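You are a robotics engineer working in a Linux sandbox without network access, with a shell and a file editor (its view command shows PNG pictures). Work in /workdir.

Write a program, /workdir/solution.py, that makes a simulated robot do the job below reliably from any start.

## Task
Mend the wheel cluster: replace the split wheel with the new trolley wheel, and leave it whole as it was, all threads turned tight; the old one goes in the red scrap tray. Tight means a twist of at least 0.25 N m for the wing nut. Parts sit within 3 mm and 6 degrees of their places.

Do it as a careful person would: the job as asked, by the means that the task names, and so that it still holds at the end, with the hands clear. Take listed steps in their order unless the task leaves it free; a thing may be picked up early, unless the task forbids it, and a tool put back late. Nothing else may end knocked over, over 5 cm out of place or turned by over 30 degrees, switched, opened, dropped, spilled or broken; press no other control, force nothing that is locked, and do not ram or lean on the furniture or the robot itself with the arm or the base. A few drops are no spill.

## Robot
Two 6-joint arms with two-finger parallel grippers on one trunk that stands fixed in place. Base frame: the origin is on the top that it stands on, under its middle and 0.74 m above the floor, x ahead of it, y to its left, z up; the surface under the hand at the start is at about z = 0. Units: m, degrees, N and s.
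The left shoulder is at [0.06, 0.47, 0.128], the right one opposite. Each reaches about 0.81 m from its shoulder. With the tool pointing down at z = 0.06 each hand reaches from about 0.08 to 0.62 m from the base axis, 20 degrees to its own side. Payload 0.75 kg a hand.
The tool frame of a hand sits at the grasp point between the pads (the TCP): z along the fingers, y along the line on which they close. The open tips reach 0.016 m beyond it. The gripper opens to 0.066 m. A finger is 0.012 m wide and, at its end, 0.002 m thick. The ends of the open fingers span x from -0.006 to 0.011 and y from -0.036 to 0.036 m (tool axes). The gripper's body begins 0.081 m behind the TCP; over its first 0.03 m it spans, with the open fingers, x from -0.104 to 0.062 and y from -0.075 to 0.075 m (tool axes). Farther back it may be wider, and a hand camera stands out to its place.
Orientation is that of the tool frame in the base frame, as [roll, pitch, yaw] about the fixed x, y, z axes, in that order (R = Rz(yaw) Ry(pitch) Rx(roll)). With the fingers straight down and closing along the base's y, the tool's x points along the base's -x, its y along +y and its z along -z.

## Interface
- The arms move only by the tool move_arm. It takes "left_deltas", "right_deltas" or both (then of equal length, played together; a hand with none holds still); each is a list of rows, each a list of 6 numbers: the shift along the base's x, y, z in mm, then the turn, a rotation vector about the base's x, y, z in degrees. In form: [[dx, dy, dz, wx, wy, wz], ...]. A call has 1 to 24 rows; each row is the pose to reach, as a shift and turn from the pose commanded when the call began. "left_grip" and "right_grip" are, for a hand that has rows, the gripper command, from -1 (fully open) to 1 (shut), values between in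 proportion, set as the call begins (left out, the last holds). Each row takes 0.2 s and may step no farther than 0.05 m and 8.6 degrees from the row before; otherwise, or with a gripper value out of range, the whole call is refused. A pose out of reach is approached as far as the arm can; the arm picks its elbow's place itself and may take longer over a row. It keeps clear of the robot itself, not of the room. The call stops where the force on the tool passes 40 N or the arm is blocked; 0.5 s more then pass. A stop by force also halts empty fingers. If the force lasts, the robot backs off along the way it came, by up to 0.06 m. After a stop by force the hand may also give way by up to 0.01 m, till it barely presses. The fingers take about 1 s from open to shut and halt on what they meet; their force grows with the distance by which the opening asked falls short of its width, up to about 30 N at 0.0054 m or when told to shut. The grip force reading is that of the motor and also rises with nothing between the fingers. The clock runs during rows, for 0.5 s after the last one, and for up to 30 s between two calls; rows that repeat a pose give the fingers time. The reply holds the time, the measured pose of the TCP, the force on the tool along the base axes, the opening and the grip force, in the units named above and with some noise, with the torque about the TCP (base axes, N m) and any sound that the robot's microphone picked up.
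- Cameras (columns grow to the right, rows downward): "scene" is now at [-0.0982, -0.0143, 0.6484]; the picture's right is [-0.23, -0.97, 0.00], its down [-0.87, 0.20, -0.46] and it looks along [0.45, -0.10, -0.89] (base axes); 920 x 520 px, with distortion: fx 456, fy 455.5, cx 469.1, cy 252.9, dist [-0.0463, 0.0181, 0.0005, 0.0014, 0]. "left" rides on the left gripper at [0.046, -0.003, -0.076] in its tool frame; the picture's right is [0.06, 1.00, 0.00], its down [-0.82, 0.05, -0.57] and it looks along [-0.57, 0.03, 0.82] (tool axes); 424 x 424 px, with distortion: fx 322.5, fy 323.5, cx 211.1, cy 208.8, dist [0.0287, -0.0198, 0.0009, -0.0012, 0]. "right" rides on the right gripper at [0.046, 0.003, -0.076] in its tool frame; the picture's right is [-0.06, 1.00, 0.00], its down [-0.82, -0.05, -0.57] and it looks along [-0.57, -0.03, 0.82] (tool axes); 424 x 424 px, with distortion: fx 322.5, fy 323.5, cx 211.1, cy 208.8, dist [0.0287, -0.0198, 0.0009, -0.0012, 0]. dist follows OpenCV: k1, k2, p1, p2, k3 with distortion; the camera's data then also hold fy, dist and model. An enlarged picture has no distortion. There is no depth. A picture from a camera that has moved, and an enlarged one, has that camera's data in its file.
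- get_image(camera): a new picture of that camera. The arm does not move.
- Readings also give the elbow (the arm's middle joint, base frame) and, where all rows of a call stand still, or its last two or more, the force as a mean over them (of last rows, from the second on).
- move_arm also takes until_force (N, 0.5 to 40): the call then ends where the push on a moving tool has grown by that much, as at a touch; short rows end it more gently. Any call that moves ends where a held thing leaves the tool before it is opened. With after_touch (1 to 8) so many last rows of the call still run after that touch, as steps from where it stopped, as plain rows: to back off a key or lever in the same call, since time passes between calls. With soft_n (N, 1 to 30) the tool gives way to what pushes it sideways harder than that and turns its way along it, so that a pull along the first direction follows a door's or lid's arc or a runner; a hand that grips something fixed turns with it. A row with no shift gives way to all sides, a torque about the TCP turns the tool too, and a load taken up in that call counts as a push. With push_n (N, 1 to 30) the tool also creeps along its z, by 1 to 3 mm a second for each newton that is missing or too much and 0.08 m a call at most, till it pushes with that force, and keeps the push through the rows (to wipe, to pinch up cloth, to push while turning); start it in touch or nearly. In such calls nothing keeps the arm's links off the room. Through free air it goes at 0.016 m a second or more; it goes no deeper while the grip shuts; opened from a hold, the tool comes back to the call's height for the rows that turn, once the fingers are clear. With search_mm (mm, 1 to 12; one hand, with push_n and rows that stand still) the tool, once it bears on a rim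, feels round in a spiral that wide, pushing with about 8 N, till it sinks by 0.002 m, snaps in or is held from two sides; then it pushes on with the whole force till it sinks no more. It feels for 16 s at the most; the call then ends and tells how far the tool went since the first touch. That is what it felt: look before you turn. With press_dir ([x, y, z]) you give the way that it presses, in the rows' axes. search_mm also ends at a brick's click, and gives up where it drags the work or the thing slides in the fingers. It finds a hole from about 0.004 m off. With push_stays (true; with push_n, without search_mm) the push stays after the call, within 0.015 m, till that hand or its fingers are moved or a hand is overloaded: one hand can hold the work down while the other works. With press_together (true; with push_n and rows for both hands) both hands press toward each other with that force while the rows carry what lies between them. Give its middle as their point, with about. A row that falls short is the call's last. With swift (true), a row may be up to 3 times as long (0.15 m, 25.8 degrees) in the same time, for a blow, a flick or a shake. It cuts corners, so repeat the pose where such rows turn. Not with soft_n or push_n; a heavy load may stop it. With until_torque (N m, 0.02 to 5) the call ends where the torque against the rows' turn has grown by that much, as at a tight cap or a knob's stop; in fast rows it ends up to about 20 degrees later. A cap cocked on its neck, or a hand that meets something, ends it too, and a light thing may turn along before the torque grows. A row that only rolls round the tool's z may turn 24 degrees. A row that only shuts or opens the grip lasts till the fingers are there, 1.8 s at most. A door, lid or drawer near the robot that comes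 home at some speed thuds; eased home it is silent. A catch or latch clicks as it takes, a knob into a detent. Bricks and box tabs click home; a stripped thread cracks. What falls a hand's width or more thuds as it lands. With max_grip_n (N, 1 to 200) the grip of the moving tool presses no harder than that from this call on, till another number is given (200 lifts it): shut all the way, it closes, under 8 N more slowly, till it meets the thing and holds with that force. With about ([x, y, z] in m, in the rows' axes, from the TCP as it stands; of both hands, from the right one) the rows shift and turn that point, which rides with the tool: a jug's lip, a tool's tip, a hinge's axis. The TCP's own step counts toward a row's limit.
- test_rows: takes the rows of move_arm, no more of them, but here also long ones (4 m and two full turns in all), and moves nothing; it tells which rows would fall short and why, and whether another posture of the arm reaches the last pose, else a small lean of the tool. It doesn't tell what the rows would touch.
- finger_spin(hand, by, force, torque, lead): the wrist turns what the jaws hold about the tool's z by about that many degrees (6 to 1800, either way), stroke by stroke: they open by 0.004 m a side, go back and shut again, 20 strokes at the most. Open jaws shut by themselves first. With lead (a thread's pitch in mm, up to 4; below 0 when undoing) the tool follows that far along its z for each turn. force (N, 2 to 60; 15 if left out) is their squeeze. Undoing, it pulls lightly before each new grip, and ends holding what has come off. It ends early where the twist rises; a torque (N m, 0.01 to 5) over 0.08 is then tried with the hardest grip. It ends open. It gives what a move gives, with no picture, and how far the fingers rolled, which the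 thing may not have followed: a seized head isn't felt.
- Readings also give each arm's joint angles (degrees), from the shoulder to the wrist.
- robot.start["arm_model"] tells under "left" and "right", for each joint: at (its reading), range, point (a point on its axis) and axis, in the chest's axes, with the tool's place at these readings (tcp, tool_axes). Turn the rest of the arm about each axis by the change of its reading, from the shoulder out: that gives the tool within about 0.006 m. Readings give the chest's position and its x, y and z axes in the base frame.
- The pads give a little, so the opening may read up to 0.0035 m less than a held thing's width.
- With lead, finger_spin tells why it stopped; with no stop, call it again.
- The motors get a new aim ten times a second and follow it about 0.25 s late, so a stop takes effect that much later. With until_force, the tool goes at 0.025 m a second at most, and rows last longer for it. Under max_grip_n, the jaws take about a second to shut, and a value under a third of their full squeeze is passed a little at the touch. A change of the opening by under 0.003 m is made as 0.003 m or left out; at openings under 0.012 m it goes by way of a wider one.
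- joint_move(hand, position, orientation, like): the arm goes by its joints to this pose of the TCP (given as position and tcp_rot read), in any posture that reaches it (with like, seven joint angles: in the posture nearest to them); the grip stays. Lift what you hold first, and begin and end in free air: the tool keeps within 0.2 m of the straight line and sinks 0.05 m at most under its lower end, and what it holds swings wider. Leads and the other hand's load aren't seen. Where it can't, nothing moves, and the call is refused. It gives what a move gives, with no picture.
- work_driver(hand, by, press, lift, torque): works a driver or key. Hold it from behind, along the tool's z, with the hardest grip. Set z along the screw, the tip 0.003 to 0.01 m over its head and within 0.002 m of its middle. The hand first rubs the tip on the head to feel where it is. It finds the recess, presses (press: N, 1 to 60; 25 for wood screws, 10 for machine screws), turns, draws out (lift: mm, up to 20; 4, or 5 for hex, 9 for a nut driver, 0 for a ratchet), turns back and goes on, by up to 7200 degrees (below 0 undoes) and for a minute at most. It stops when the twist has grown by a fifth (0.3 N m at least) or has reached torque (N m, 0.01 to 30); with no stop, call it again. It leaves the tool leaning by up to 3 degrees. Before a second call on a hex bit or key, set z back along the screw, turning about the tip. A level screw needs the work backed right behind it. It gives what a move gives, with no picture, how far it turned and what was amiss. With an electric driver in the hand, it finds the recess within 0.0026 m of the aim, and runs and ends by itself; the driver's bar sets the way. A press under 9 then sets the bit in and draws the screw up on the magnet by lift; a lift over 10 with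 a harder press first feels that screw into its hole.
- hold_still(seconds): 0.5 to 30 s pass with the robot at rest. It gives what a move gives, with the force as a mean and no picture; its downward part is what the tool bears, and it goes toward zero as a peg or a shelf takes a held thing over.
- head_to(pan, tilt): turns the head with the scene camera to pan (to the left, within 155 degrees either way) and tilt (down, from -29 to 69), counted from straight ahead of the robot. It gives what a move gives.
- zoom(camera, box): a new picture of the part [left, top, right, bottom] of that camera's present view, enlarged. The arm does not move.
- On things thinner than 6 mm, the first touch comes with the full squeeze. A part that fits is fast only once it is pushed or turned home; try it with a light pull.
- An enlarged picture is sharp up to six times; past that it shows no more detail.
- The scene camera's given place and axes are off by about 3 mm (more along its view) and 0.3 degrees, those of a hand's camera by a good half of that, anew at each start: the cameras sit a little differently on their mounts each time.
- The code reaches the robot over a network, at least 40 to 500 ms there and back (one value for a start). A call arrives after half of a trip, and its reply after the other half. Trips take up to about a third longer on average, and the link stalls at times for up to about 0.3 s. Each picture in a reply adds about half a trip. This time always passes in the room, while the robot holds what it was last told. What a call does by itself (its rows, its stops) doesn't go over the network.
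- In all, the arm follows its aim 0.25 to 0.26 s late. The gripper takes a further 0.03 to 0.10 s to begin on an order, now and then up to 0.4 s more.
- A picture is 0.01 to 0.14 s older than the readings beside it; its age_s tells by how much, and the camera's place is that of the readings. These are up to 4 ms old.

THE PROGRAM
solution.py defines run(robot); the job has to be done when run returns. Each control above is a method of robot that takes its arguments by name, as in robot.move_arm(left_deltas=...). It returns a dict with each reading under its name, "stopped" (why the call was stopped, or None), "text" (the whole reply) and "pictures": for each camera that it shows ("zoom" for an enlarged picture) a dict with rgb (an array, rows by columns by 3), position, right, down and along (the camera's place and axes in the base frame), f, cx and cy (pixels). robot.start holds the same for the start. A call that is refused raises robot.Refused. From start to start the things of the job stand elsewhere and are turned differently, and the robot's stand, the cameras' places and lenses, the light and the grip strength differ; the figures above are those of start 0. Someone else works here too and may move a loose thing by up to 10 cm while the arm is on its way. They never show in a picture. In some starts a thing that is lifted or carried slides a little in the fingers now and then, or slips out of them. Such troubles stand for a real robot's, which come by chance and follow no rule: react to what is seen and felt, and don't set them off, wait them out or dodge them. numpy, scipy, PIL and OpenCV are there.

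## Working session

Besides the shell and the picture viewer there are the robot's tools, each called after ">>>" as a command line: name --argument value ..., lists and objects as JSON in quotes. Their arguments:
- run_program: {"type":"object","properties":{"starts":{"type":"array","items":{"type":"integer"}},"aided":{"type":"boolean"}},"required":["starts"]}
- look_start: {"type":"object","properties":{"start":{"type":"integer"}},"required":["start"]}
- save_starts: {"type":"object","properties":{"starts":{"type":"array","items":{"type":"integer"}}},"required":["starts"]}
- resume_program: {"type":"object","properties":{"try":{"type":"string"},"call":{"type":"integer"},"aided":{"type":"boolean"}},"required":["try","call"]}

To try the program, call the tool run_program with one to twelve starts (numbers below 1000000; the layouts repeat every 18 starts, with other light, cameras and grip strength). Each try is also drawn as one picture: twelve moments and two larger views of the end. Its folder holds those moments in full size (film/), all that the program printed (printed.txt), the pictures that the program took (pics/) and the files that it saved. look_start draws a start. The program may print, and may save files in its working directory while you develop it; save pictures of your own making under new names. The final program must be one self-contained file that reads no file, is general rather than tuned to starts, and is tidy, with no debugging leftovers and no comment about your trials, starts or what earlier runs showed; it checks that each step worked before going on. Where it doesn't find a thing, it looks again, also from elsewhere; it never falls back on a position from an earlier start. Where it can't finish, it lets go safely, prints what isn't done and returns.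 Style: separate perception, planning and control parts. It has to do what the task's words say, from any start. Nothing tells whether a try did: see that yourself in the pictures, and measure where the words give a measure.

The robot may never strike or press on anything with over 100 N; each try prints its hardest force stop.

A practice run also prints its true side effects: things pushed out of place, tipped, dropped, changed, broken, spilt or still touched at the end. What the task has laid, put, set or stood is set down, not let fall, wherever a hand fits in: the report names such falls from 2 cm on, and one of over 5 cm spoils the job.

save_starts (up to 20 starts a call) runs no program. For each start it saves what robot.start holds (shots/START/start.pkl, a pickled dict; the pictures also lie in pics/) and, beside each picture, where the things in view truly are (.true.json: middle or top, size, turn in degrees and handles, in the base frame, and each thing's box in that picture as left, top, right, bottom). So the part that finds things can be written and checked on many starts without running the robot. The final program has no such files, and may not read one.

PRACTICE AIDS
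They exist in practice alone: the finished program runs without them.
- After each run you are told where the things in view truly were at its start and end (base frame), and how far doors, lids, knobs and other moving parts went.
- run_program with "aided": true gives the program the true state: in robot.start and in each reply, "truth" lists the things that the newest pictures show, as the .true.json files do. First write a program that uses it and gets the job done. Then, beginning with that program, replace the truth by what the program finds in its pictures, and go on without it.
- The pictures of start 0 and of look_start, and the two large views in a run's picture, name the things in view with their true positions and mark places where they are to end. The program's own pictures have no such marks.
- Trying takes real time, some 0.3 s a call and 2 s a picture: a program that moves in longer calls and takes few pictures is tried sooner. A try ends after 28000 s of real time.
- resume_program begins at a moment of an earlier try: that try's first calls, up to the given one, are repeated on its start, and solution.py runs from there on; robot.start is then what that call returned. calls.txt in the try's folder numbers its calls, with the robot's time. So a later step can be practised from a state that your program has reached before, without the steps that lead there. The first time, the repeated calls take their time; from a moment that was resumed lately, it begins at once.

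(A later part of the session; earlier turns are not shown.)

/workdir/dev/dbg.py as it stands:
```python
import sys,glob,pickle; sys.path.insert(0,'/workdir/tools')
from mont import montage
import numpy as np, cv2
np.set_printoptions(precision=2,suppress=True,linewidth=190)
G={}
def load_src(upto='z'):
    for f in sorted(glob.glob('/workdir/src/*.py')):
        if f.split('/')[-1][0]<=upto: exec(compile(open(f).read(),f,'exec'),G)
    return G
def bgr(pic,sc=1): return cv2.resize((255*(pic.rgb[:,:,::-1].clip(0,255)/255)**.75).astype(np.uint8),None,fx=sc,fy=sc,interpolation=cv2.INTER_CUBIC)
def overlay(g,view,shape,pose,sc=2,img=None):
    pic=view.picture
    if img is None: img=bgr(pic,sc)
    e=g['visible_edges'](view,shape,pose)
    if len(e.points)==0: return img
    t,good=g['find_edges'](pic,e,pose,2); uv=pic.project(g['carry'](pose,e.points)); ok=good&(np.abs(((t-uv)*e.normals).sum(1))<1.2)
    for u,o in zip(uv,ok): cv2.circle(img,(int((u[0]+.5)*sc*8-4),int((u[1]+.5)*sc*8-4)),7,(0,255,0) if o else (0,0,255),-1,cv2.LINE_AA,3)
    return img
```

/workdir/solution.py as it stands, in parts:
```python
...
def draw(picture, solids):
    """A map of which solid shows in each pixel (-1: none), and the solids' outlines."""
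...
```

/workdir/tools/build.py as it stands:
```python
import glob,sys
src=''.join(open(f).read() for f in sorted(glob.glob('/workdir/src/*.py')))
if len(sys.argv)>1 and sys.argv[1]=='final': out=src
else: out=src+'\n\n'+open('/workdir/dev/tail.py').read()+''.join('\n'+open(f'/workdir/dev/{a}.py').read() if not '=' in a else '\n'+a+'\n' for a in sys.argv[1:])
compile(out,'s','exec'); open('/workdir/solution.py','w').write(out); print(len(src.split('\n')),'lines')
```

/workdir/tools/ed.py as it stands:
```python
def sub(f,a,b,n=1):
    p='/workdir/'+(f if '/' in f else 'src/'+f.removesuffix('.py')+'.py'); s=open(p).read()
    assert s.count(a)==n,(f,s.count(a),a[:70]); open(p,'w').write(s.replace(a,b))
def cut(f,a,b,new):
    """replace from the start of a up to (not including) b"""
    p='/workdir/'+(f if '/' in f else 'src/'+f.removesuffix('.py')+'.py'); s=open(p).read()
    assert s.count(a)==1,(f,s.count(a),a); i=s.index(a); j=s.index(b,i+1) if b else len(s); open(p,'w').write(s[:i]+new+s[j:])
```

>>> resume_program --try "034_start2019" --call 270 --aided true

```text
start 2019: the program ran to its end; ended at 591 s after 43 calls; force stops 0; side effects: none; picture: runs/038_start2019/film.png
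truly, at the start (base frame, m): trolley wheel middle [0.27, 0.013, 0.047], turned -90.0 degrees; trolley wheel middle [0.27, 0.117, 0.047], turned -90.0 degrees; trolley wheel middle [0.153, -0.103, 0.014], turned 59.0 degrees; star plate middle [0.225, 0.065, 0.073], turned -90.0 degrees; wing nut middle [0.27, 0.013, 0.075], turned -90.0 degrees; wing nut middle [0.27, 0.117, 0.075], turned -90.0 degrees; wing nut middle [0.18, 0.065, 0.075], turned -90.0 degrees; split wheel middle [0.18, 0.065, 0.047], turned -90.0 degrees; red scrap tray top [0.314, -0.264, 0.004], turned -107.0 degrees; wheel cluster leaflet middle [0.461, 0.19, 0.133], turned -75.0 degrees; scrap tray middle [0.314, -0.264, 0.015], turned -107.0 degrees
truly, at the end (base frame, m): trolley wheel middle [0.27, 0.013, 0.047], turned -90.0 degrees; trolley wheel middle [0.27, 0.117, 0.047], turned -90.0 degrees; trolley wheel middle [0.153, -0.103, 0.014], turned 59.0 degrees; star plate middle [0.225, 0.065, 0.073], turned -90.0 degrees; wing nut middle [0.075, 0.276, 0.01], turned -75.0 degrees; wing nut middle [0.094, 0.214, 0.01], turned -90.0 degrees; wing nut middle [0.094, 0.143, 0.01], turned -90.0 degrees; split wheel middle [0.18, 0.065, 0.047], turned -90.0 degrees; red scrap tray top [0.314, -0.264, 0.004], turned -107.0 degrees; scrap tray middle [0.314, -0.264, 0.015], turned -107.0 degrees; wheel cluster leaflet middle [0.461, 0.19, 0.133], turned -75.0 degrees
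0 done; star plate: there is no room on the table | star plate: there is no room on the table | star plate: there is no room on the table | star plate: there is no room on the table | star plate: there is no room on the table | star plate: there is no room on the table | star plate: there is no room on the table | star plate: there is no room on the table | star plate: there is no room on the table | star plate: there is no room on the table | star plate: there is no room on the table | star plate: there is no room on the table | Stopped: there is no room on the table. Not done: take off the star pl | star plate: there is no room on the table | star plate: there is no room on the table | star plate: there is no room on the table | star plate: there is no room on the table | star plate: there is no room on the table | star plate: there is no room on the table | star plate: there is no room on the table | star plate: there is no room on the table | star plate: there is no room on the table | star plate: there is no room on the table | star plate: there is no room on the table | star plate: there is no room on the table
```

```bash
cd /workdir; cp -r src bak/src_039; python3 tools/build.py
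```

```text
1940 lines
```

>>> run_program --starts '[2064,2065,2066,2067,2068,2069,2070,2071,2072,2073,2074,2075]' --aided true

```text
start 2064: the program ran to its end; ended at 1419 s after 743 calls; force stops 0; side effects: none; picture: runs/039_start2064/film.png
truly, at the start (base frame, m): trolley wheel middle [0.27, 0.013, 0.047], turned -90.0 degrees; trolley wheel middle [0.27, 0.117, 0.047], turned -90.0 degrees; trolley wheel middle [0.29, -0.137, 0.014], turned 135.0 degrees; star plate middle [0.225, 0.065, 0.073], turned -90.0 degrees; wing nut middle [0.27, 0.013, 0.075], turned -90.0 degrees; wing nut middle [0.27, 0.117, 0.075], turned -90.0 degrees; wing nut middle [0.18, 0.065, 0.075], turned -90.0 degrees; split wheel middle [0.18, 0.065, 0.047], turned -90.0 degrees; red scrap tray top [0.222, -0.267, 0.004], turned -91.0 degrees; wheel cluster leaflet middle [0.526, 0.094, 0.133], turned -101.0 degrees; scrap tray middle [0.222, -0.267, 0.015], turned -91.0 degrees
truly, at the end (base frame, m): trolley wheel middle [0.27, 0.013, 0.047], turned -90.0 degrees; trolley wheel middle [0.27, 0.117, 0.047], turned -90.0 degrees; trolley wheel middle [0.18, 0.065, 0.047], turned 150.0 degrees; star plate middle [0.225, 0.066, 0.072], turned -90.0 degrees; wing nut middle [0.27, 0.013, 0.075], turned -85.0 degrees; wing nut middle [0.27, 0.117, 0.075], turned -14.0 degrees; wing nut middle [0.18, 0.065, 0.075], turned -101.0 degrees; split wheel middle [0.22, -0.266, 0.018], turned -120.0 degrees; red scrap tray top [0.222, -0.267, 0.004], turned -91.0 degrees; scrap tray middle [0.222, -0.267, 0.015], turned -91.0 degrees
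11 done;

start 2065: the program ran to its end; ended at 1581 s after 761 calls; force stops 0; side effects: none; picture: runs/039_start2065/film.png
truly, at the start (base frame, m): trolley wheel middle [0.27, 0.013, 0.047], turned -90.0 degrees; trolley wheel middle [0.27, 0.117, 0.047], turned -90.0 degrees; trolley wheel middle [0.259, -0.093, 0.014], turned -40.0 degrees; star plate middle [0.225, 0.065, 0.073], turned -90.0 degrees; wing nut middle [0.27, 0.013, 0.075], turned -90.0 degrees; wing nut middle [0.27, 0.117, 0.075], turned -90.0 degrees; wing nut middle [0.18, 0.065, 0.075], turned -90.0 degrees; split wheel middle [0.18, 0.065, 0.047], turned -90.0 degrees; red scrap tray top [0.272, -0.3, 0.004], turned -96.0 degrees; wheel cluster leaflet middle [0.499, 0.005, 0.133], turned -93.0 degrees; scrap tray middle [0.272, -0.3, 0.015], turned -96.0 degrees
truly, at the end (base frame, m): trolley wheel middle [0.27, 0.013, 0.047], turned -90.0 degrees; trolley wheel middle [0.27, 0.117, 0.047], turned -90.0 degrees; trolley wheel middle [0.18, 0.065, 0.047], turned -26.0 degrees; star plate middle [0.225, 0.065, 0.072], turned -90.0 degrees; wing nut middle [0.27, 0.013, 0.075], turned -101.0 degrees; wing nut middle [0.27, 0.117, 0.075], turned -1.0 degrees; wing nut middle [0.18, 0.065, 0.075], turned -102.0 degrees; split wheel middle [0.271, -0.3, 0.018], turned -135.0 degrees; red scrap tray top [0.273, -0.3, 0.004], turned -96.0 degrees; scrap tray middle [0.273, -0.3, 0.015], turned -96.0 degrees
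11 done;

start 2066: the program ran to its end; ended at 1560 s after 781 calls; force stops 0; side effects: none; picture: runs/039_start2066/film.png
truly, at the start (base frame, m): trolley wheel middle [0.27, 0.013, 0.047], turned -90.0 degrees; trolley wheel middle [0.27, 0.117, 0.047], turned -90.0 degrees; trolley wheel middle [0.236, -0.088, 0.014], turned 131.0 degrees; star plate middle [0.225, 0.065, 0.073], turned -90.0 degrees; wing nut middle [0.27, 0.013, 0.075], turned -90.0 degrees; wing nut middle [0.27, 0.117, 0.075], turned -90.0 degrees; wing nut middle [0.18, 0.065, 0.075], turned -90.0 degrees; split wheel middle [0.18, 0.065, 0.047], turned -90.0 degrees; red scrap tray top [0.084, -0.197, 0.004], turned 47.0 degrees; wheel cluster leaflet middle [0.518, 0.091, 0.133], turned -75.0 degrees; scrap tray middle [0.084, -0.197, 0.015], turned 47.0 degrees
truly, at the end (base frame, m): trolley wheel middle [0.27, 0.013, 0.047], turned -90.0 degrees; trolley wheel middle [0.27, 0.117, 0.047], turned -91.0 degrees; trolley wheel middle [0.18, 0.065, 0.047], turned 132.0 degrees; star plate middle [0.225, 0.066, 0.072], turned -90.0 degrees; wing nut middle [0.27, 0.013, 0.075], turned -99.0 degrees; wing nut middle [0.27, 0.117, 0.075], turned -89.0 degrees; wing nut middle [0.18, 0.065, 0.075], turned -94.0 degrees; split wheel middle [0.084, -0.194, 0.018], turned -63.0 degrees; red scrap tray top [0.084, -0.197, 0.004], turned 47.0 degrees; scrap tray middle [0.084, -0.197, 0.015], turned 47.0 degrees
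11 done; star plate: stopped in row 7 (left hand): the held thing left the tool | star plate: it is not where it was | wing nut 1: it is not where it was

start 2067: the program ran to its end; ended at 1460 s after 763 calls; force stops 0; side effects: none; picture: runs/039_start2067/film.png
truly, at the start (base frame, m): trolley wheel middle [0.13, -0.013, 0.047], turned 90.0 degrees; trolley wheel middle [0.13, -0.117, 0.047], turned 90.0 degrees; trolley wheel middle [0.336, 0.055, 0.014], turned -160.0 degrees; star plate middle [0.175, -0.065, 0.073], turned 90.0 degrees; wing nut middle [0.13, -0.013, 0.075], turned 90.0 degrees; wing nut middle [0.13, -0.117, 0.075], turned 90.0 degrees; wing nut middle [0.22, -0.065, 0.075], turned 90.0 degrees; split wheel middle [0.22, -0.065, 0.047], turned 90.0 degrees; red scrap tray top [0.184, 0.208, 0.004], turned 28.0 degrees; scrap tray middle [0.184, 0.208, 0.015], turned 28.0 degrees
truly, at the end (base frame, m): trolley wheel middle [0.13, -0.013, 0.047], turned 90.0 degrees; trolley wheel middle [0.13, -0.117, 0.047], turned 90.0 degrees; trolley wheel middle [0.22, -0.065, 0.047], turned -175.0 degrees; star plate middle [0.175, -0.065, 0.072], turned 90.0 degrees; wing nut middle [0.13, -0.013, 0.075], turned -165.0 degrees; wing nut middle [0.13, -0.117, 0.075], turned -134.0 degrees; wing nut middle [0.22, -0.065, 0.075], turned -137.0 degrees; split wheel middle [0.185, 0.21, 0.018], turned 105.0 degrees; red scrap tray top [0.185, 0.207, 0.004], turned 28.0 degrees; scrap tray middle [0.185, 0.207, 0.015], turned 28.0 degrees
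11 done;

start 2068: the program ran to its end; ended at 1524 s after 717 calls; force stops 0; side effects: none; picture: runs/039_start2068/film.png
truly, at the start (base frame, m): trolley wheel middle [0.27, 0.013, 0.047], turned -90.0 degrees; trolley wheel middle [0.27, 0.117, 0.047], turned -90.0 degrees; trolley wheel middle [0.112, 0.185, 0.014], turned 148.0 degrees; star plate middle [0.225, 0.065, 0.073], turned -90.0 degrees; wing nut middle [0.27, 0.013, 0.075], turned -90.0 degrees; wing nut middle [0.27, 0.117, 0.075], turned -90.0 degrees; wing nut middle [0.18, 0.065, 0.075], turned -90.0 degrees; split wheel middle [0.18, 0.065, 0.047], turned -90.0 degrees; red scrap tray top [0.129, -0.184, 0.004], turned -98.0 degrees; wheel cluster leaflet middle [0.505, 0.093, 0.133], turned -107.0 degrees; scrap tray middle [0.129, -0.184, 0.015], turned -98.0 degrees
truly, at the end (base frame, m): trolley wheel middle [0.27, 0.013, 0.047], turned -90.0 degrees; trolley wheel middle [0.27, 0.117, 0.047], turned -90.0 degrees; trolley wheel middle [0.18, 0.066, 0.047], turned 163.0 degrees; star plate middle [0.225, 0.065, 0.072], turned -90.0 degrees; wing nut middle [0.27, 0.013, 0.075], turned 50.0 degrees; wing nut middle [0.27, 0.117, 0.075], turned -38.0 degrees; wing nut middle [0.18, 0.065, 0.075], turned -106.0 degrees; split wheel middle [0.13, -0.186, 0.018], turned -89.0 degrees; red scrap tray top [0.129, -0.183, 0.004], turned -98.0 degrees; scrap tray middle [0.129, -0.183, 0.015], turned -98.0 degrees; small parcel middle [0.255, 0.83, 0.027], turned -93.0 degrees
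11 done; wing nut 2: it is not where it was

start 2069: the program ran to its end; ended at 1672 s after 810 calls; force stops 0; side effects: none; picture: runs/039_start2069/film.png
truly, at the start (base frame, m): trolley wheel middle [0.32, -0.037, 0.047], turned -90.0 degrees; trolley wheel middle [0.32, 0.067, 0.047], turned -90.0 degrees; trolley wheel middle [0.138, -0.109, 0.014], turned 126.0 degrees; star plate middle [0.275, 0.015, 0.073], turned -90.0 degrees; wing nut middle [0.32, -0.037, 0.075], turned -90.0 degrees; wing nut middle [0.32, 0.067, 0.075], turned -90.0 degrees; wing nut middle [0.23, 0.015, 0.075], turned -90.0 degrees; split wheel middle [0.23, 0.015, 0.047], turned -90.0 degrees; red scrap tray top [0.299, -0.332, 0.004], turned -85.0 degrees; scrap tray middle [0.299, -0.332, 0.015], turned -85.0 degrees; wheel cluster leaflet middle [0.574, 0.14, 0.133], turned -92.0 degrees
truly, at the end (base frame, m): trolley wheel middle [0.32, -0.037, 0.047], turned -90.0 degrees; trolley wheel middle [0.32, 0.067, 0.047], turned -90.0 degrees; trolley wheel middle [0.23, 0.015, 0.047], turned 111.0 degrees; star plate middle [0.276, 0.015, 0.072], turned -90.0 degrees; wing nut middle [0.32, -0.037, 0.075], turned 26.0 degrees; wing nut middle [0.32, 0.067, 0.075], turned 60.0 degrees; wing nut middle [0.23, 0.015, 0.075], turned -134.0 degrees; split wheel middle [0.298, -0.332, 0.018], turned -135.0 degrees; red scrap tray top [0.299, -0.332, 0.004], turned -85.0 degrees; scrap tray middle [0.299, -0.332, 0.015], turned -85.0 degrees; small parcel middle [0.305, 0.78, 0.027], turned -93.0 degrees; small parcel middle [0.155, 0.78, 0.016], turned 88.0 degrees
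11 done;

start 2070: the program ran to its end; ended at 1776 s after 740 calls; force stops 0; side effects: none; picture: runs/039_start2070/film.png
truly, at the start (base frame, m): trolley wheel middle [0.27, 0.013, 0.047], turned -90.0 degrees; trolley wheel middle [0.27, 0.117, 0.047], turned -90.0 degrees; trolley wheel middle [0.184, -0.106, 0.014], turned 33.0 degrees; star plate middle [0.225, 0.065, 0.073], turned -90.0 degrees; wing nut middle [0.27, 0.013, 0.075], turned -90.0 degrees; wing nut middle [0.27, 0.117, 0.075], turned -90.0 degrees; wing nut middle [0.18, 0.065, 0.075], turned -90.0 degrees; split wheel middle [0.18, 0.065, 0.047], turned -90.0 degrees; red scrap tray top [0.181, -0.294, 0.004], turned -98.0 degrees; wheel cluster leaflet middle [0.459, -0.04, 0.133], turned -99.0 degrees; scrap tray middle [0.181, -0.294, 0.015], turned -98.0 degrees
truly, at the end (base frame, m): trolley wheel middle [0.27, 0.013, 0.047], turned -90.0 degrees; trolley wheel middle [0.27, 0.117, 0.047], turned -90.0 degrees; trolley wheel middle [0.18, 0.065, 0.047], turned 48.0 degrees; star plate middle [0.225, 0.066, 0.072], turned -90.0 degrees; wing nut middle [0.27, 0.013, 0.075], turned -86.0 degrees; wing nut middle [0.27, 0.117, 0.075], turned 32.0 degrees; wing nut middle [0.18, 0.065, 0.075], turned -98.0 degrees; split wheel middle [0.184, -0.294, 0.018], turned -105.0 degrees; red scrap tray top [0.181, -0.294, 0.004], turned -98.0 degrees; scrap tray middle [0.181, -0.294, 0.015], turned -98.0 degrees
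11 done;

start 2071: the program ran to its end; ended at 1549 s after 769 calls; force stops 0; side effects: none; picture: runs/039_start2071/film.png
truly, at the start (base frame, m): trolley wheel middle [0.27, 0.013, 0.047], turned -90.0 degrees; trolley wheel middle [0.27, 0.117, 0.047], turned -90.0 degrees; trolley wheel middle [0.144, -0.064, 0.014], turned 43.0 degrees; star plate middle [0.225, 0.065, 0.073], turned -90.0 degrees; wing nut middle [0.27, 0.013, 0.075], turned -90.0 degrees; wing nut middle [0.27, 0.117, 0.075], turned -90.0 degrees; wing nut middle [0.18, 0.065, 0.075], turned -90.0 degrees; split wheel middle [0.18, 0.065, 0.047], turned -90.0 degrees; red scrap tray top [0.118, -0.275, 0.004], turned -56.0 degrees; wheel cluster leaflet middle [0.532, 0.138, 0.133], turned -84.0 degrees; scrap tray middle [0.118, -0.275, 0.015], turned -56.0 degrees
truly, at the end (base frame, m): trolley wheel middle [0.27, 0.013, 0.047], turned -90.0 degrees; trolley wheel middle [0.27, 0.117, 0.047], turned -90.0 degrees; trolley wheel middle [0.18, 0.064, 0.047], turned 43.0 degrees; star plate middle [0.224, 0.066, 0.072], turned -90.0 degrees; wing nut middle [0.27, 0.013, 0.075], turned 81.0 degrees; wing nut middle [0.27, 0.117, 0.075], turned 79.0 degrees; wing nut middle [0.18, 0.065, 0.075], turned -105.0 degrees; split wheel middle [0.118, -0.278, 0.018], turned -83.0 degrees; red scrap tray top [0.118, -0.275, 0.004], turned -56.0 degrees; scrap tray middle [0.118, -0.275, 0.015], turned -56.0 degrees
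11 done;

start 2072: the program ran to its end; ended at 1617 s after 726 calls; force stops 0; side effects: none; picture: runs/039_start2072/film.png
truly, at the start (base frame, m): trolley wheel middle [0.27, 0.013, 0.047], turned -90.0 degrees; trolley wheel middle [0.27, 0.117, 0.047], turned -90.0 degrees; trolley wheel middle [0.095, -0.04, 0.014], turned -9.0 degrees; star plate middle [0.225, 0.065, 0.073], turned -90.0 degrees; wing nut middle [0.27, 0.013, 0.075], turned -90.0 degrees; wing nut middle [0.27, 0.117, 0.075], turned -90.0 degrees; wing nut middle [0.18, 0.065, 0.075], turned -90.0 degrees; split wheel middle [0.18, 0.065, 0.047], turned -90.0 degrees; red scrap tray top [0.253, -0.275, 0.004], turned 47.0 degrees; wheel cluster leaflet middle [0.471, 0.016, 0.133], turned -86.0 degrees; scrap tray middle [0.253, -0.275, 0.015], turned 47.0 degrees
truly, at the end (base frame, m): trolley wheel middle [0.27, 0.013, 0.047], turned -90.0 degrees; trolley wheel middle [0.27, 0.117, 0.047], turned -90.0 degrees; trolley wheel middle [0.18, 0.065, 0.047], turned 6.0 degrees; star plate middle [0.225, 0.066, 0.072], turned -90.0 degrees; wing nut middle [0.27, 0.013, 0.075], turned -83.0 degrees; wing nut middle [0.27, 0.117, 0.075], turned -103.0 degrees; wing nut middle [0.18, 0.065, 0.075], turned -101.0 degrees; split wheel middle [0.253, -0.277, 0.018], turned -120.0 degrees; red scrap tray top [0.253, -0.275, 0.004], turned 47.0 degrees; scrap tray middle [0.253, -0.275, 0.015], turned 47.0 degrees; small parcel middle [0.255, 0.83, 0.027], turned -93.0 degrees
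11 done;

start 2073: the program ran to its end; ended at 1600 s after 787 calls; force stops 0; side effects: none; picture: runs/039_start2073/film.png
truly, at the start (base frame, m): trolley wheel middle [0.27, 0.013, 0.047], turned -90.0 degrees; trolley wheel middle [0.27, 0.117, 0.047], turned -90.0 degrees; trolley wheel middle [0.153, -0.103, 0.014], turned 59.0 degrees; star plate middle [0.225, 0.065, 0.073], turned -90.0 degrees; wing nut middle [0.27, 0.013, 0.075], turned -90.0 degrees; wing nut middle [0.27, 0.117, 0.075], turned -90.0 degrees; wing nut middle [0.18, 0.065, 0.075], turned -90.0 degrees; split wheel middle [0.18, 0.065, 0.047], turned -90.0 degrees; red scrap tray top [0.314, -0.264, 0.004], turned -107.0 degrees; wheel cluster leaflet middle [0.461, 0.19, 0.133], turned -75.0 degrees; scrap tray middle [0.314, -0.264, 0.015], turned -107.0 degrees
truly, at the end (base frame, m): trolley wheel middle [0.27, 0.013, 0.047], turned -90.0 degrees; trolley wheel middle [0.27, 0.117, 0.047], turned -90.0 degrees; trolley wheel middle [0.18, 0.064, 0.047], turned 59.0 degrees; star plate middle [0.225, 0.066, 0.072], turned -90.0 degrees; wing nut middle [0.27, 0.013, 0.075], turned -57.0 degrees; wing nut middle [0.27, 0.117, 0.075], turned -103.0 degrees; wing nut middle [0.18, 0.065, 0.075], turned -104.0 degrees; split wheel middle [0.315, -0.265, 0.018], turned -120.0 degrees; red scrap tray top [0.315, -0.263, 0.004], turned -107.0 degrees; scrap tray middle [0.315, -0.263, 0.015], turned -107.0 degrees; wheel cluster leaflet middle [0.461, 0.19, 0.133], turned -75.0 degrees
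11 done;

start 2074: the program ran to its end; ended at 1615 s after 822 calls; force stops 0; side effects: none; picture: runs/039_start2074/film.png
truly, at the start (base frame, m): trolley wheel middle [0.27, 0.013, 0.047], turned -90.0 degrees; trolley wheel middle [0.27, 0.117, 0.047], turned -90.0 degrees; trolley wheel middle [0.105, 0.011, 0.014], turned 21.0 degrees; star plate middle [0.225, 0.065, 0.073], turned -90.0 degrees; wing nut middle [0.27, 0.013, 0.075], turned -90.0 degrees; wing nut middle [0.27, 0.117, 0.075], turned -90.0 degrees; wing nut middle [0.18, 0.065, 0.075], turned -90.0 degrees; split wheel middle [0.18, 0.065, 0.047], turned -90.0 degrees; red scrap tray top [0.3, -0.268, 0.004], turned -113.0 degrees; wheel cluster leaflet middle [0.465, 0.1, 0.133], turned -76.0 degrees; scrap tray middle [0.3, -0.268, 0.015], turned -113.0 degrees
truly, at the end (base frame, m): trolley wheel middle [0.27, 0.013, 0.047], turned -90.0 degrees; trolley wheel middle [0.27, 0.117, 0.047], turned -90.0 degrees; trolley wheel middle [0.18, 0.065, 0.047], turned 36.0 degrees; star plate middle [0.224, 0.066, 0.072], turned -90.0 degrees; wing nut middle [0.27, 0.013, 0.075], turned -98.0 degrees; wing nut middle [0.27, 0.117, 0.075], turned -89.0 degrees; wing nut middle [0.18, 0.065, 0.075], turned -99.0 degrees; split wheel middle [0.301, -0.268, 0.018], turned -120.0 degrees; red scrap tray top [0.3, -0.268, 0.004], turned -113.0 degrees; scrap tray middle [0.3, -0.268, 0.015], turned -113.0 degrees; small parcel middle [0.255, 0.83, 0.027], turned -93.0 degrees
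11 done;

start 2075: the program ran to its end; ended at 1820 s after 846 calls; force stops 0; side effects: none; picture: runs/039_start2075/film.png
truly, at the start (base frame, m): trolley wheel middle [0.27, 0.013, 0.047], turned -90.0 degrees; trolley wheel middle [0.27, 0.117, 0.047], turned -90.0 degrees; trolley wheel middle [0.294, -0.148, 0.014], turned 174.0 degrees; star plate middle [0.225, 0.065, 0.073], turned -90.0 degrees; wing nut middle [0.27, 0.013, 0.075], turned -90.0 degrees; wing nut middle [0.27, 0.117, 0.075], turned -90.0 degrees; wing nut middle [0.18, 0.065, 0.075], turned -90.0 degrees; split wheel middle [0.18, 0.065, 0.047], turned -90.0 degrees; red scrap tray top [0.239, -0.31, 0.004], turned -115.0 degrees; wheel cluster leaflet middle [0.5, 0.01, 0.133], turned -94.0 degrees; scrap tray middle [0.239, -0.31, 0.015], turned -115.0 degrees
truly, at the end (base frame, m): trolley wheel middle [0.27, 0.013, 0.047], turned -90.0 degrees; trolley wheel middle [0.27, 0.117, 0.047], turned -90.0 degrees; trolley wheel middle [0.18, 0.066, 0.047], turned -171.0 degrees; star plate middle [0.225, 0.065, 0.072], turned -90.0 degrees; wing nut middle [0.27, 0.013, 0.075], turned -118.0 degrees; wing nut middle [0.27, 0.117, 0.075], turned 0.0 degrees; wing nut middle [0.18, 0.065, 0.075], turned -100.0 degrees; split wheel middle [0.239, -0.31, 0.018], turned -120.0 degrees; red scrap tray top [0.239, -0.31, 0.004], turned -115.0 degrees; scrap tray middle [0.239, -0.31, 0.015], turned -115.0 degrees
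11 done; new wheel: it is not where it was
```

```bash
cd /workdir; python3 tools/build.py final; sed -n 1,46p src/a_geometry.py; cat src/c_perception.py; sed -n 1,67p src/c_world.py
```

```text
1940 lines
"""Mend the wheel cluster: exchange the split wheel for the new one.

The wing nuts and the star plate are taken off and laid on the table, the split wheel goes to
the scrap tray, the new wheel goes on its axle, and plate and nuts are put back and tightened.

Parts of this file:
  geometry     rigid frames
  part models  the shapes of the parts, as stacks of convex solids, and how to hold them
  perception   fits those shapes to the edges in pictures; keeps track of what lies where
  arm model    kinematics, and the calibration of true against read poses
  planning     grips, places, viewpoints and routes that are in reach and clear
  control      friction-compensated motion of one arm
  the job      the steps, each with its check

Lengths are in metres and angles in degrees, unless a name says otherwise.
"""
import itertools
from collections import namedtuple
from contextlib import suppress
from functools import lru_cache, partial

import cv2
import numpy as np
from scipy.optimize import least_squares
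from scipy.spatial.transform import Rotation

MM = 1e-3
inv = np.linalg.inv
norm = np.linalg.norm


class Trouble(Exception):
    """A step could not be done."""


class Lost(Trouble):
    """A thing is not where it was thought to be."""


class NoWay(Trouble):
    """No route leads to a pose."""


class Stopped(Trouble):
    """The arm met too much force, was blocked, or lost its load."""



# ====================================================================== perception

View = namedtuple("View", "picture front behind")     # with the solids before and behind the subject
Edges = namedtuple("Edges", "points normals cues")
Fit = namedtuple("Fit", "pose covariance support count")


class Picture:
    """An undistorted picture with the maps that edges are sought in."""

    def __init__(self, data):
        self.focal = np.array([data["f"], data.get("fy", data["f"])], float)
        self.centre = np.array([data["cx"], data["cy"]], float)
        rgb = np.asarray(data["rgb"], np.float32)
        self.height, self.width = rgb.shape[:2]
        if data.get("dist") is not None:
            lens = np.array([[self.focal[0], 0, self.centre[0]],
                             [0, self.focal[1], self.centre[1]], [0, 0, 1]])
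            maps = cv2.initUndistortRectifyMap(lens, np.array(data["dist"], float), None, lens,
                                               (self.width, self.height), cv2.CV_32FC1)
            rgb = cv2.remap(rgb, *maps, cv2.INTER_LINEAR, borderMode=cv2.BORDER_REPLICATE)
        axes = Rotation.from_matrix(np.column_stack([data["right"], data["down"], data["along"]]))
        self.pose = frame(axes.as_matrix(), data["position"])
        self.rgb = cv2.GaussianBlur(rgb, (0, 0), 0.6)
        total = self.rgb.sum(2) + 25
        self.tones = np.dstack([(self.rgb[..., 0] - self.rgb[..., 2]) / total, 0.2 * np.log(total)])

    def pixels(self, points):
        """Where points that are given in the camera's frame lie in the picture."""
        return points[..., :2] / np.maximum(points[..., 2:], 1e-3) * self.focal + self.centre

    def project(self, points):
        return self.pixels(carry(inv(self.pose), points))

    def holds(self, pixels, margin=3):
        return ((pixels > margin) & (pixels < [self.width - 1 - margin, self.height - 1 - margin])).all(-1)

    def ray(self, pixel):
        return self.pose[:3, :3] @ np.r_[(np.asarray(pixel) - self.centre) / self.focal, 1]

    def scale_at(self, point):
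        """Pixels per metre."""
        return self.focal[0] / norm(point - self.pose[:3, 3])

    def colours(self, known):
        """log(red/green), log(green/blue) and log brightness, each against the bare table's."""
        spots = self.project(np.array(list(itertools.product(
            np.arange(0.05, 0.36, 0.01), np.arange(-0.34, 0.35, 0.01), [0]))))
        spots = tuple(spots[self.holds(spots)].astype(int).T[::-1])
        bare = self.rgb[spots][draw(self, known)[0][spots] < 0]
        white = np.median(bare if len(bare) > 20 else self.rgb.reshape(-1, 3), axis=0)
        red, green, blue = np.log((self.rgb + 4) / (white + 4)).transpose(2, 0, 1)
        return np.dstack([red - green, green - blue, (red + green + blue) / 3])


def sample(image, pixels):
    pixels = np.asarray(pixels, np.float32)
    return cv2.remap(image, pixels[..., 0], pixels[..., 1], cv2.INTER_LINEAR,
                     borderMode=cv2.BORDER_REPLICATE)


def disc(radius):
    return cv2.getStructuringElement(cv2.MORPH_ELLIPSE, (2 * round(radius) + 1,) * 2)


def draw(picture, solids):
    """A map of which solid shows in each pixel (-1: none), and the solids' outlines."""
    labels = np.full((picture.height, picture.width), -1, np.int16)
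    to_camera, outlines = inv(picture.pose), {}
    for index in reversed(range(len(solids))):
        seen = carry(to_camera, solids[index].points)
        ahead = seen[:, 2] > 0.012
        if ahead.sum() < 3:
            continue
        pixels = picture.pixels(seen[ahead])
        hull = cv2.convexHull(pixels.astype(np.float32), returnPoints=False).ravel()
        cv2.fillConvexPoly(labels, np.round(pixels[hull] * 16).astype(np.int32), index, shift=4)
        outlines[index] = solids[index].points[ahead][hull], pixels[hull]
    return labels, outlines


def visible_edges(view, shape, pose, spacing=4.0):
    """Points along the outlines of the shape that should show, in the shape's own frame."""
    picture, solids = view.picture, backdrop(view.front) + moved(shape, pose) + backdrop(view.behind)
    labels, outlines = draw(picture, solids)
    tones = np.array([part.tone for part in solids] + [TONES["table"]])
    found = [(np.zeros((0, 3)), np.zeros((0, 2)), np.zeros((0, 2)))]
    for index, (outline, pixels) in outlines.items():
        if not solids[index].traced:
            continue
        sides = np.roll(pixels, -1, 0) - pixels
        lengths = np.clip(norm(sides, axis=1), 1e-6, 400)
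        ends = np.cumsum(lengths)
        count = int(np.clip(ends[-1] / spacing, 12, 400))
        along = (np.arange(count) + 0.5) * ends[-1] / count
        side = np.searchsorted(ends, along)
        share = 1 - (ends[side] - along) / lengths[side]
        points = outline[side] + share[:, None] * (np.roll(outline, -1, 0) - outline)[side]
        spots = picture.project(points)
        normals = sides[side][:, ::-1] * [1, -1]
        normals /= norm(normals, axis=1, keepdims=True) + 1e-9
        keep = picture.holds(spots, 4)
        points, spots, normals = points[keep], spots[keep], normals[keep]
        inner, outer, clear = (labels[tuple(np.round(spots + d * normals).astype(int).T[::-1])]
                               for d in (-1.2, 1.7, 3.4))
        cues = tones[index] - tones[outer]
        keep = ((inner == index) & ((outer > index) | (outer < 0)) & ((clear > index) | (clear < 0))
                & (norm(cues, axis=1) > 0.075))
        found.append((points[keep], normals[keep], cues[keep]))
    points, normals, cues = (np.vstack(column) for column in zip(*found))
    return Edges(carry(inv(pose), points), normals, cues)


def edge_strength(step, cues):
    """How much of the expected step in tone there is, from -1 to 1."""
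    size = norm(cues, axis=-1)
    return np.clip((step * cues).sum(-1) / size / (0.05 + 0.2 * size), -1, 1)


def find_edges(picture, edges, pose, reach):
    """Each point's nearest edge of the expected kind along its normal, and whether it has one."""
    spots = picture.project(carry(pose, edges.points))

    def profile(image, offsets):
        return sample(image, spots[:, None] + offsets[..., None] * edges.normals[:, None])

    offsets = np.arange(-reach - 1.5, reach + 1.6, 0.5)
    tones = profile(picture.tones, offsets[None])
    steps, offsets = tones[:, :-6] - tones[:, 6:], offsets[3:-3]
    size = norm(edges.cues, axis=1)[:, None]
    score = np.minimum((steps * edges.cues[:, None]).sum(-1) / size, 1.2 * size)
    best = np.argmax(score * np.exp(-0.5 * (offsets / reach) ** 2), axis=1)
    good = edge_strength(steps[np.arange(len(best)), best], edges.cues) > 0.35
    fine = np.arange(-2, 2.1, 0.5)
    colours = profile(picture.rgb, offsets[best][:, None] + fine)
    ramp = (colours * (colours[:, :1] - colours[:, -1:])).sum(2)
    weights = np.maximum(-np.diff(ramp), 0) ** 2
    shift = offsets[best] + weights @ (fine[:-1] + 0.25) / (weights.sum(1) + 1e-9)
    return spots + shift[:, None] * edges.normals, good


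def edge_errors(picture, edges, targets, pose):
    """The pixels from each point to its edge, and how a change of the pose moves the point."""
    to_camera = inv(picture.pose) @ pose
    seen = carry(to_camera, edges.points)
    pull = edges.normals * picture.focal / seen[:, 2:]
    pull = np.c_[pull, -(pull * seen[:, :2]).sum(1) / seen[:, 2]] @ to_camera[:3, :3]
    return ((targets - picture.pixels(seen)) * edges.normals).sum(1), np.c_[pull, np.cross(edges.points, pull)]


def refine(views, shape, pose, prior, sigma, first_reach=7):
    """Fit a shape's pose to the edges in the views. sigma is the prior's spread in its own axes."""
    for reach in [*np.geomspace(first_reach, 2, round(3 * np.log(first_reach / 2)) + 1), 2]:
        sets = [(view.picture, visible_edges(view, shape, pose)) for view in views]
        sets = [(picture, edges, *find_edges(picture, edges, pose, reach))
                for picture, edges in sets if len(edges.points) >= 12]
        if not sets:
            return Fit(pose, np.diag(sigma ** 2), 0.0, 0)
        good = np.concatenate([entry[3] for entry in sets])
        for _ in range(4):
            errors, slopes = map(np.concatenate, zip(*(edge_errors(*entry[:3], pose) for entry in sets)))
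            weights = good / (1 + (errors / (0.3 * reach)) ** 2) / (0.45 * reach) ** 2
            covariance = inv(slopes.T @ (slopes * weights[:, None]) + np.diag(sigma ** -2.0))
            off_prior = gap(inv(prior) @ pose, np.eye(4))
            pose = pose @ nudge(covariance @ (slopes.T @ (weights * errors) - off_prior / sigma ** 2))
    matched = good & (np.abs(errors) < 1.2)
    return Fit(pose, covariance, matched.mean(), int(matched.sum()))


def rough_poses(view, shape, guesses, reach):
    """Slide each guess over the picture by up to reach; return (match, guess), the best first."""
    picture = view.picture
    span = reach * picture.scale_at(guesses[0][:3, 3])
    stride = max(2.0, span / 20)
    blurred = cv2.GaussianBlur(picture.tones, (0, 0), 0.7 * stride)
    slope = np.stack(np.gradient(blurred, axis=(1, 0)), axis=2) * -2.5 * stride
    ticks = np.arange(-np.ceil(span / stride), np.ceil(span / stride) + 1) * stride
    shifts = np.stack(np.meshgrid(ticks, ticks), -1).reshape(-1, 2)
    matches = []
    for guess in guesses:
        edges = visible_edges(view, shape, guess)
        edges = Edges(*(column[::1 + len(column) // 160] for column in edges))
        if len(edges.points) < 12:
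            continue
        points = carry(guess, edges.points)
        spots = np.round(picture.project(points)[None] + shifts[:, None]).astype(int)
        inside = picture.holds(spots, 0)
        spots[~inside] = 0
        steps = (slope[spots[..., 1], spots[..., 0]] * edges.normals[..., None]).sum(2)
        scores = (edge_strength(steps, edges.cues) * inside).mean(1)
        depth = np.median(carry(inv(picture.pose), points)[:, 2])
        for _ in range(2):
            best = shifts[np.argmax(scores)]
            shift = picture.pose[:3, :2] @ (best / picture.focal) * depth
            matches.append((scores.max(), frame(origin=shift) @ guess, guess))
            scores[norm(shifts - best, axis=1) < 4 * stride] = -1
    return [match[1:] for match in sorted(matches, key=lambda match: -match[0])]


def merit(fit):
    return fit.count * fit.support ** 2


def locate(views, shape, guesses, sigma, reach, tries=3, first_reach=7):
    """Search for a shape within reach of each of the guessed poses; return the best fit."""
    fits = [Fit(guesses[0], np.diag(sigma ** 2), 0.0, 0)]
    for view in views:
        for start, guess in rough_poses(view, shape, guesses, reach)[:tries]:
            fits.append(refine(views, shape, start, guess, sigma, first_reach))
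    return max(fits, key=merit)


def attitudes(kind):
    """The ways in which a kind of thing may lie, as frames about its middle."""
    step = 30 if kind.radius < 0.05 else 15
    spins = range(0, kind.period, step) if kind.period else [0]
    ways = [level(yaw=spin) for spin in spins]
    for angle in kind.leans[1:]:
        if kind is NUT:
            spins = (-20, 0, 20) if angle == 90 else (0,)
        ways += [level(yaw=side) @ pitched(angle) @ level(yaw=spin)
                 for side in range(0, 360, 60 if kind is PLATE else 30) for spin in spins]
    return [way @ level(z=-kind.middle) for way in ways]


def identify(views, kind, point, reach):
    """Fit a thing that lies in any way with its middle near a point."""
    guesses = [frame(origin=point) @ way for way in attitudes(kind)]
    loose = len(kind.leans) > 1
    sigma = spread(reach / MM / 2, 20) if loose else spread((30, 30, 4), (0.3, 0.3, 15))
    first_reach = max(7, 0.16 * kind.radius * views[0].picture.scale_at(point))
    return locate(views, kind.shape, guesses, sigma, reach, 10 if loose else 4, first_reach)


def colour_patches(picture, kind, known):
    """The middles of patches in a kind's colour that no known solid accounts for, largest first."""
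    alike = [i for i, part in enumerate(known) if part.tone in {own.tone for own in kind.shape}]
    explained = cv2.dilate(np.isin(draw(picture, known)[0], alike).astype(np.uint8), disc(3))
    mask = cv2.inRange(picture.colours(known), *kind.colour) * (explained == 0)
    _, _, stats, middles = cv2.connectedComponentsWithStats(cv2.morphologyEx(mask, cv2.MORPH_CLOSE, disc(2)))
    areas = stats[1:, cv2.CC_STAT_AREA]
    return [middles[1 + i] for i in np.argsort(-areas) if areas[i] >= 5]


def darkest_wheel(picture, cluster):
    """The stud that carries the split wheel, whose tyre is far darker than the good ones."""
    angles = np.radians(np.arange(-130, 131, 10))
    ring = np.c_[0.025 * np.cos(angles), 0.025 * np.sin(angles), np.full(len(angles), 0.0595)]
    rings = [picture.project(carry(cluster @ stud_frame(index), ring)) for index in range(3)]
    return int(np.argmin(np.median(sample(picture.tones, rings)[..., 1], axis=1)))


class Relief:
    """A map of how high things stand over the table, also grown by several margins."""

    CELL, CORNER, SIZE = 2 * MM, np.array([-0.2, -0.66]), (440, 660)
    MARGINS = np.array([0, 2, 4, 6, 10, 14]) * MM
    POLE = [lathe([(52, 62)], "black"), lathe([(35, 1000)], "black")]

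    def __init__(self, solids, clutter):
        heights = np.zeros(self.SIZE, np.float32)
        for part in sorted(solids + self.POLE, key=lambda part: part.points[:, 2].max()):
            cells = np.round((part.points[:, :2] - self.CORNER)[:, ::-1] / self.CELL * 16).astype(np.int32)
            cv2.fillConvexPoly(heights, cv2.convexHull(cells), float(part.points[:, 2].max()), shift=4)
        self.heights = np.maximum(heights, clutter)
        self.grown = np.dstack([cv2.dilate(self.heights, disc(margin / self.CELL)) + margin
                                for margin in self.MARGINS])

    @classmethod
    def cell_points(cls):
        cells = np.stack(np.indices(cls.SIZE), -1) * cls.CELL + cls.CORNER
        return np.dstack([cells, np.zeros(cls.SIZE)])

    def under(self, points):
        """The heights under the points, one for each margin."""
        cells = np.round((points[..., :2] - self.CORNER) / self.CELL).astype(int)
        return self.grown[tuple(np.clip(cells, 0, np.subtract(self.SIZE, 1)).T)]

    def intrusions(self, points):
        """How many of the points lie within each margin round the things."""
        return (points[:, 2:] < self.under(points)).sum(0)

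    def room(self, points):
        """The widest margin that all points keep; negative if one lies within something."""
        kept = (self.intrusions(points) == 0).sum()
        return self.MARGINS[kept - 1] if kept else -1.0

    def meet(self, picture, pixel, height):
        """Where a pixel's ray comes down to that height over what stands there, if in reach."""
        points = picture.pose[:3, 3] + np.arange(0.05, 1.2, 0.002)[:, None] * picture.ray(pixel)
        points = points[points[:, 2] < 0.1]
        floors = self.under(points)[:, 0]
        for point, floor in zip(points, floors):
            if point[2] <= floor + height:
                return point if floor < 0.09 and -0.1 < point[0] < 0.62 and abs(point[1]) < 0.6 else None
        return None


def clutter_heights(picture, known):
    """Whatever is neither bare table nor known, as a steep bank from its near edge on."""
    colours = cv2.GaussianBlur(picture.colours(known), (0, 0), 0.8)
    lightness = colours[..., 2]
    marked = ((norm(colours[..., :2], axis=2) > 0.2) | (lightness < -0.8)
              | (lightness - cv2.blur(lightness, (15, 15)) < -0.09))
    marked &= cv2.dilate((draw(picture, known)[0] >= 0).astype(np.uint8), disc(9)) == 0
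    cells = Relief.cell_points()
    spots = picture.project(cells)
    mask = (sample(marked.astype(np.uint8), spots) > 0) | ~picture.holds(spots, 0)
    mask &= (cells[..., 0] > 0.085) | (np.abs(cells[..., 1]) > 0.085)
    _, groups, stats, _ = cv2.connectedComponentsWithStats(cv2.dilate(mask.astype(np.uint8), disc(8)))
    mask &= stats[groups, cv2.CC_STAT_AREA] > 2000
    mask = cv2.erode(cv2.dilate(mask.astype(np.uint8), disc(35)), disc(30))
    depth = np.maximum(cv2.distanceTransform(mask, cv2.DIST_L2, 5),
                       mask * np.cumsum(mask * (cells[..., 0] > 0.25), axis=0))
    return np.minimum(2.6 * Relief.CELL * depth, 0.25).astype(np.float32)
```

```bash
cd /workdir; cat src/d_arm_model.py; echo; echo "--- checks"; awk 'length>120{print FILENAME": "FNR}' solution.py; grep -nE "truth|open\(|pickle|imwrite|dbg|RESUME|HOOK|sleep|TODO" solution.py; grep -n "print(" solution.py; wc -l solution.py; md5sum solution.py
```

```text
# ======================================================================= arm model

class Chain:
    """The nominal kinematics of an arm: the poses that its readings and commands speak of.

    The arms are mirror images; joints are counted here so that they turn alike in both.
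    """

    def __init__(self, start, hand):
        model = start["arm_model"][hand]
        self.used = [i for i, (low, high) in enumerate(model["range"]) if low < high]
        self.senses = np.array([1, 1, 1, 1, 1, 1] if hand == "left" else [-1, 1, 1, -1, 1, -1])
        chest = frame(np.transpose(start["chest axes"]), start["chest position"])
        self.rest = self.counted(model["at"])
        self.limits = np.sort(np.array(model["range"])[self.used] * self.senses[:, None])
        self.points = carry(chest, np.array(model["point"])[self.used])
        axes = np.array(model["axis"])[self.used] @ chest[:3, :3].T * self.senses[:, None]
        self.axes = axes / norm(axes, axis=1, keepdims=True)
        tool_axes = Rotation.from_matrix(np.transpose(model["tool_axes"])).as_matrix()
        self.tool = chest @ frame(tool_axes, model["tcp"])
        self.shoulder = self.points[1]
        upper, fore = self.points[2] - self.points[1], self.points[4] - self.points[2]
        self.straight_elbow = self.rest[2] - np.degrees(np.arccos(upper @ fore / norm(upper) / norm(fore)))

    def counted(self, readings):
        return np.array(readings)[self.used] * self.senses

    def links(self, joints):
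        """The tool's pose, and a point on each joint's axis and its direction."""
        pose, points, axes = np.eye(4), [], []
        for point, axis, turn in zip(self.points, self.axes, np.radians(joints - self.rest)):
            points.append(carry(pose, point))
            axes.append(pose[:3, :3] @ axis)
            rotation = rotation_by(axis * turn)
            pose = pose @ frame(rotation, point - rotation @ point)
        return pose @ self.tool, np.array(points), np.array(axes)

    def pose(self, joints):
        return self.links(joints)[0]

    def jacobian(self, joints):
        pose, points, axes = self.links(joints)
        return np.vstack([np.cross(axes, pose[:3, 3] - points).T, axes.T])

    def levers(self, joints):
        """How far the weight of the arm hangs out from the shoulder and from the elbow."""
        _, points, _ = self.links(joints)
        upper, fore = points[2] - points[1], points[4] - points[2]
        outward = (upper + fore)[:2] / norm((upper + fore)[:2])
        return np.array([1.7 * upper[:2] @ outward + fore[:2] @ outward, fore[:2] @ outward])

    def solve(self, goal, joints, forward=None):
        """The joints near the given ones that put the tool at goal, or as near as it gets."""
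        joints = np.array(joints, float)
        for _ in range(25):
            error = gap(goal, (forward or self.pose)(joints))
            if norm(error) < 2e-5:
                break
            jacobian = self.jacobian(joints)
            step = np.degrees(np.linalg.solve(jacobian.T @ jacobian + 1e-5 * np.eye(6), jacobian.T @ error))
            joints += step / max(1, np.abs(step[:5]).max() / 20)
            joints[2] = max(joints[2], self.straight_elbow + 5)
        return joints


class Calibration:
    """Where the tool and its camera truly are for given joint readings.

    The unknowns are six joint offsets, the flex of shoulder and elbow, the place of the arm's
    foot and the camera's place on its mount. They are fitted to views of the cluster, whose
    frame thereby becomes the world's, and to views of the fingers. What error remains is taken
    up by `correction`, which the latest view of the cluster sets.
    """

    SIGMA = np.r_[np.radians([3, 3, 3, 4, 4, 3, 1.5, 1.5]), spread(8, 0.2), spread(2, 0.3)]

    def __init__(self, chain, mount):
        self.chain, self.given_mount = chain, mount
        self.values = np.zeros(len(self.SIGMA))
        self.views, self.finger_views = [], []
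        self.correction = np.eye(4)

    def tool(self, joints):
        return self.correction @ self._tool(joints, self.values)

    @property
    def mount(self):
        return self._mount(self.values)

    @property
    def complete(self):
        return len(self.views) >= 3 and len(self.finger_views) >= 1

    def _tool(self, joints, values):
        offsets = values[:6].copy()
        offsets[1:3] += values[6:8] * self.chain.levers(joints)
        return nudge(values[8:14]) @ self.chain.pose(joints + np.degrees(offsets))

    def _mount(self, values):
        return nudge(values[14:]) @ self.given_mount

    def add_view(self, joints, seen, covariance, cluster):
        """seen: the cluster's pose in the camera's frame."""
        floor = np.diag(spread(0.2, 0.06) ** 2)
        self.views.append((joints, seen, np.linalg.cholesky(inv(covariance + floor)).T, cluster))
        self._solve()

    def add_fingers(self, seen, covariance):
        """seen: the tool's pose in the camera's frame."""
        floor = np.diag(spread(0.3, 0.4) ** 2)
        self.finger_views.append((seen, np.linalg.cholesky(inv(covariance + floor)).T))
        self._solve()

    def _solve(self):
        def misfit(scaled):
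            values = scaled * self.SIGMA
            rows = [scaled]
            for joints, seen, weight, cluster in self.views:
                camera = self._tool(joints, values) @ self._mount(values)
                rows.append(weight @ gap(inv(camera @ seen) @ cluster, np.eye(4)))
            for seen, weight in self.finger_views:
                rows.append(weight @ gap(self._mount(values) @ seen, np.eye(4)))
            return np.concatenate(rows)

        result = least_squares(misfit, self.values / self.SIGMA, max_nfev=4)
        self.values = result.x * self.SIGMA

--- checks
1896:                print(f"  {thing.name}: {trouble}")
1933:            print(f"Done: {steps.pop(0)[0]}.")
1935:        print(f"Stopped: {trouble}. Not done: {'; '.join(step[0] for step in steps)}.")
1939:        print(f"The hands are not clear: {trouble}.")
1939 solution.py
89ec2ec4890949b4e9ab9fd77bd037fe  solution.py
```

```bash
cd /workdir; python3 - <<'EOF'
exec(open('/workdir/tools/ed.py').read())
sub('c_perception','''    alike = [i for i, part in enumerate(known)''','''    same = [i for i, part in enumerate(known)''')
sub('c_perception','''draw(picture, known)[0], alike)''','''draw(picture, known)[0], same)''')
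EOF
python3 tools/build.py final; grep -n "alike" solution.py; cp -r src bak/src_040; cp solution.py bak/solution_040.py; md5sum solution.py
```

```text
1940 lines
90:def alike(pose, other, distance, angle):
288:# period: the turn about z that leaves the part alike (0: any). leans: how it may come to lie.
637:        """Take a fitted pose: of those that look alike, the one that is turned least from the last."""
727:    The arms are mirror images; joints are counted here so that they turn alike in both.
883:    return cost + 4 * sum(alike(pose, failure, 0.02, 20) for failure in arm.failures)
1698:                if plan.grip != before.grip or not alike(plan.pose, before.pose, 0.006, 12):
1699:                    if not ((tries or plan.pose is None) and alike(thing.pose, known, 0.004, 5)):
1793:            if goal is not None and alike(goal, before, 0.008, 8):
9e766c037fb8f030cecd9f2b71a0db57  solution.py
```

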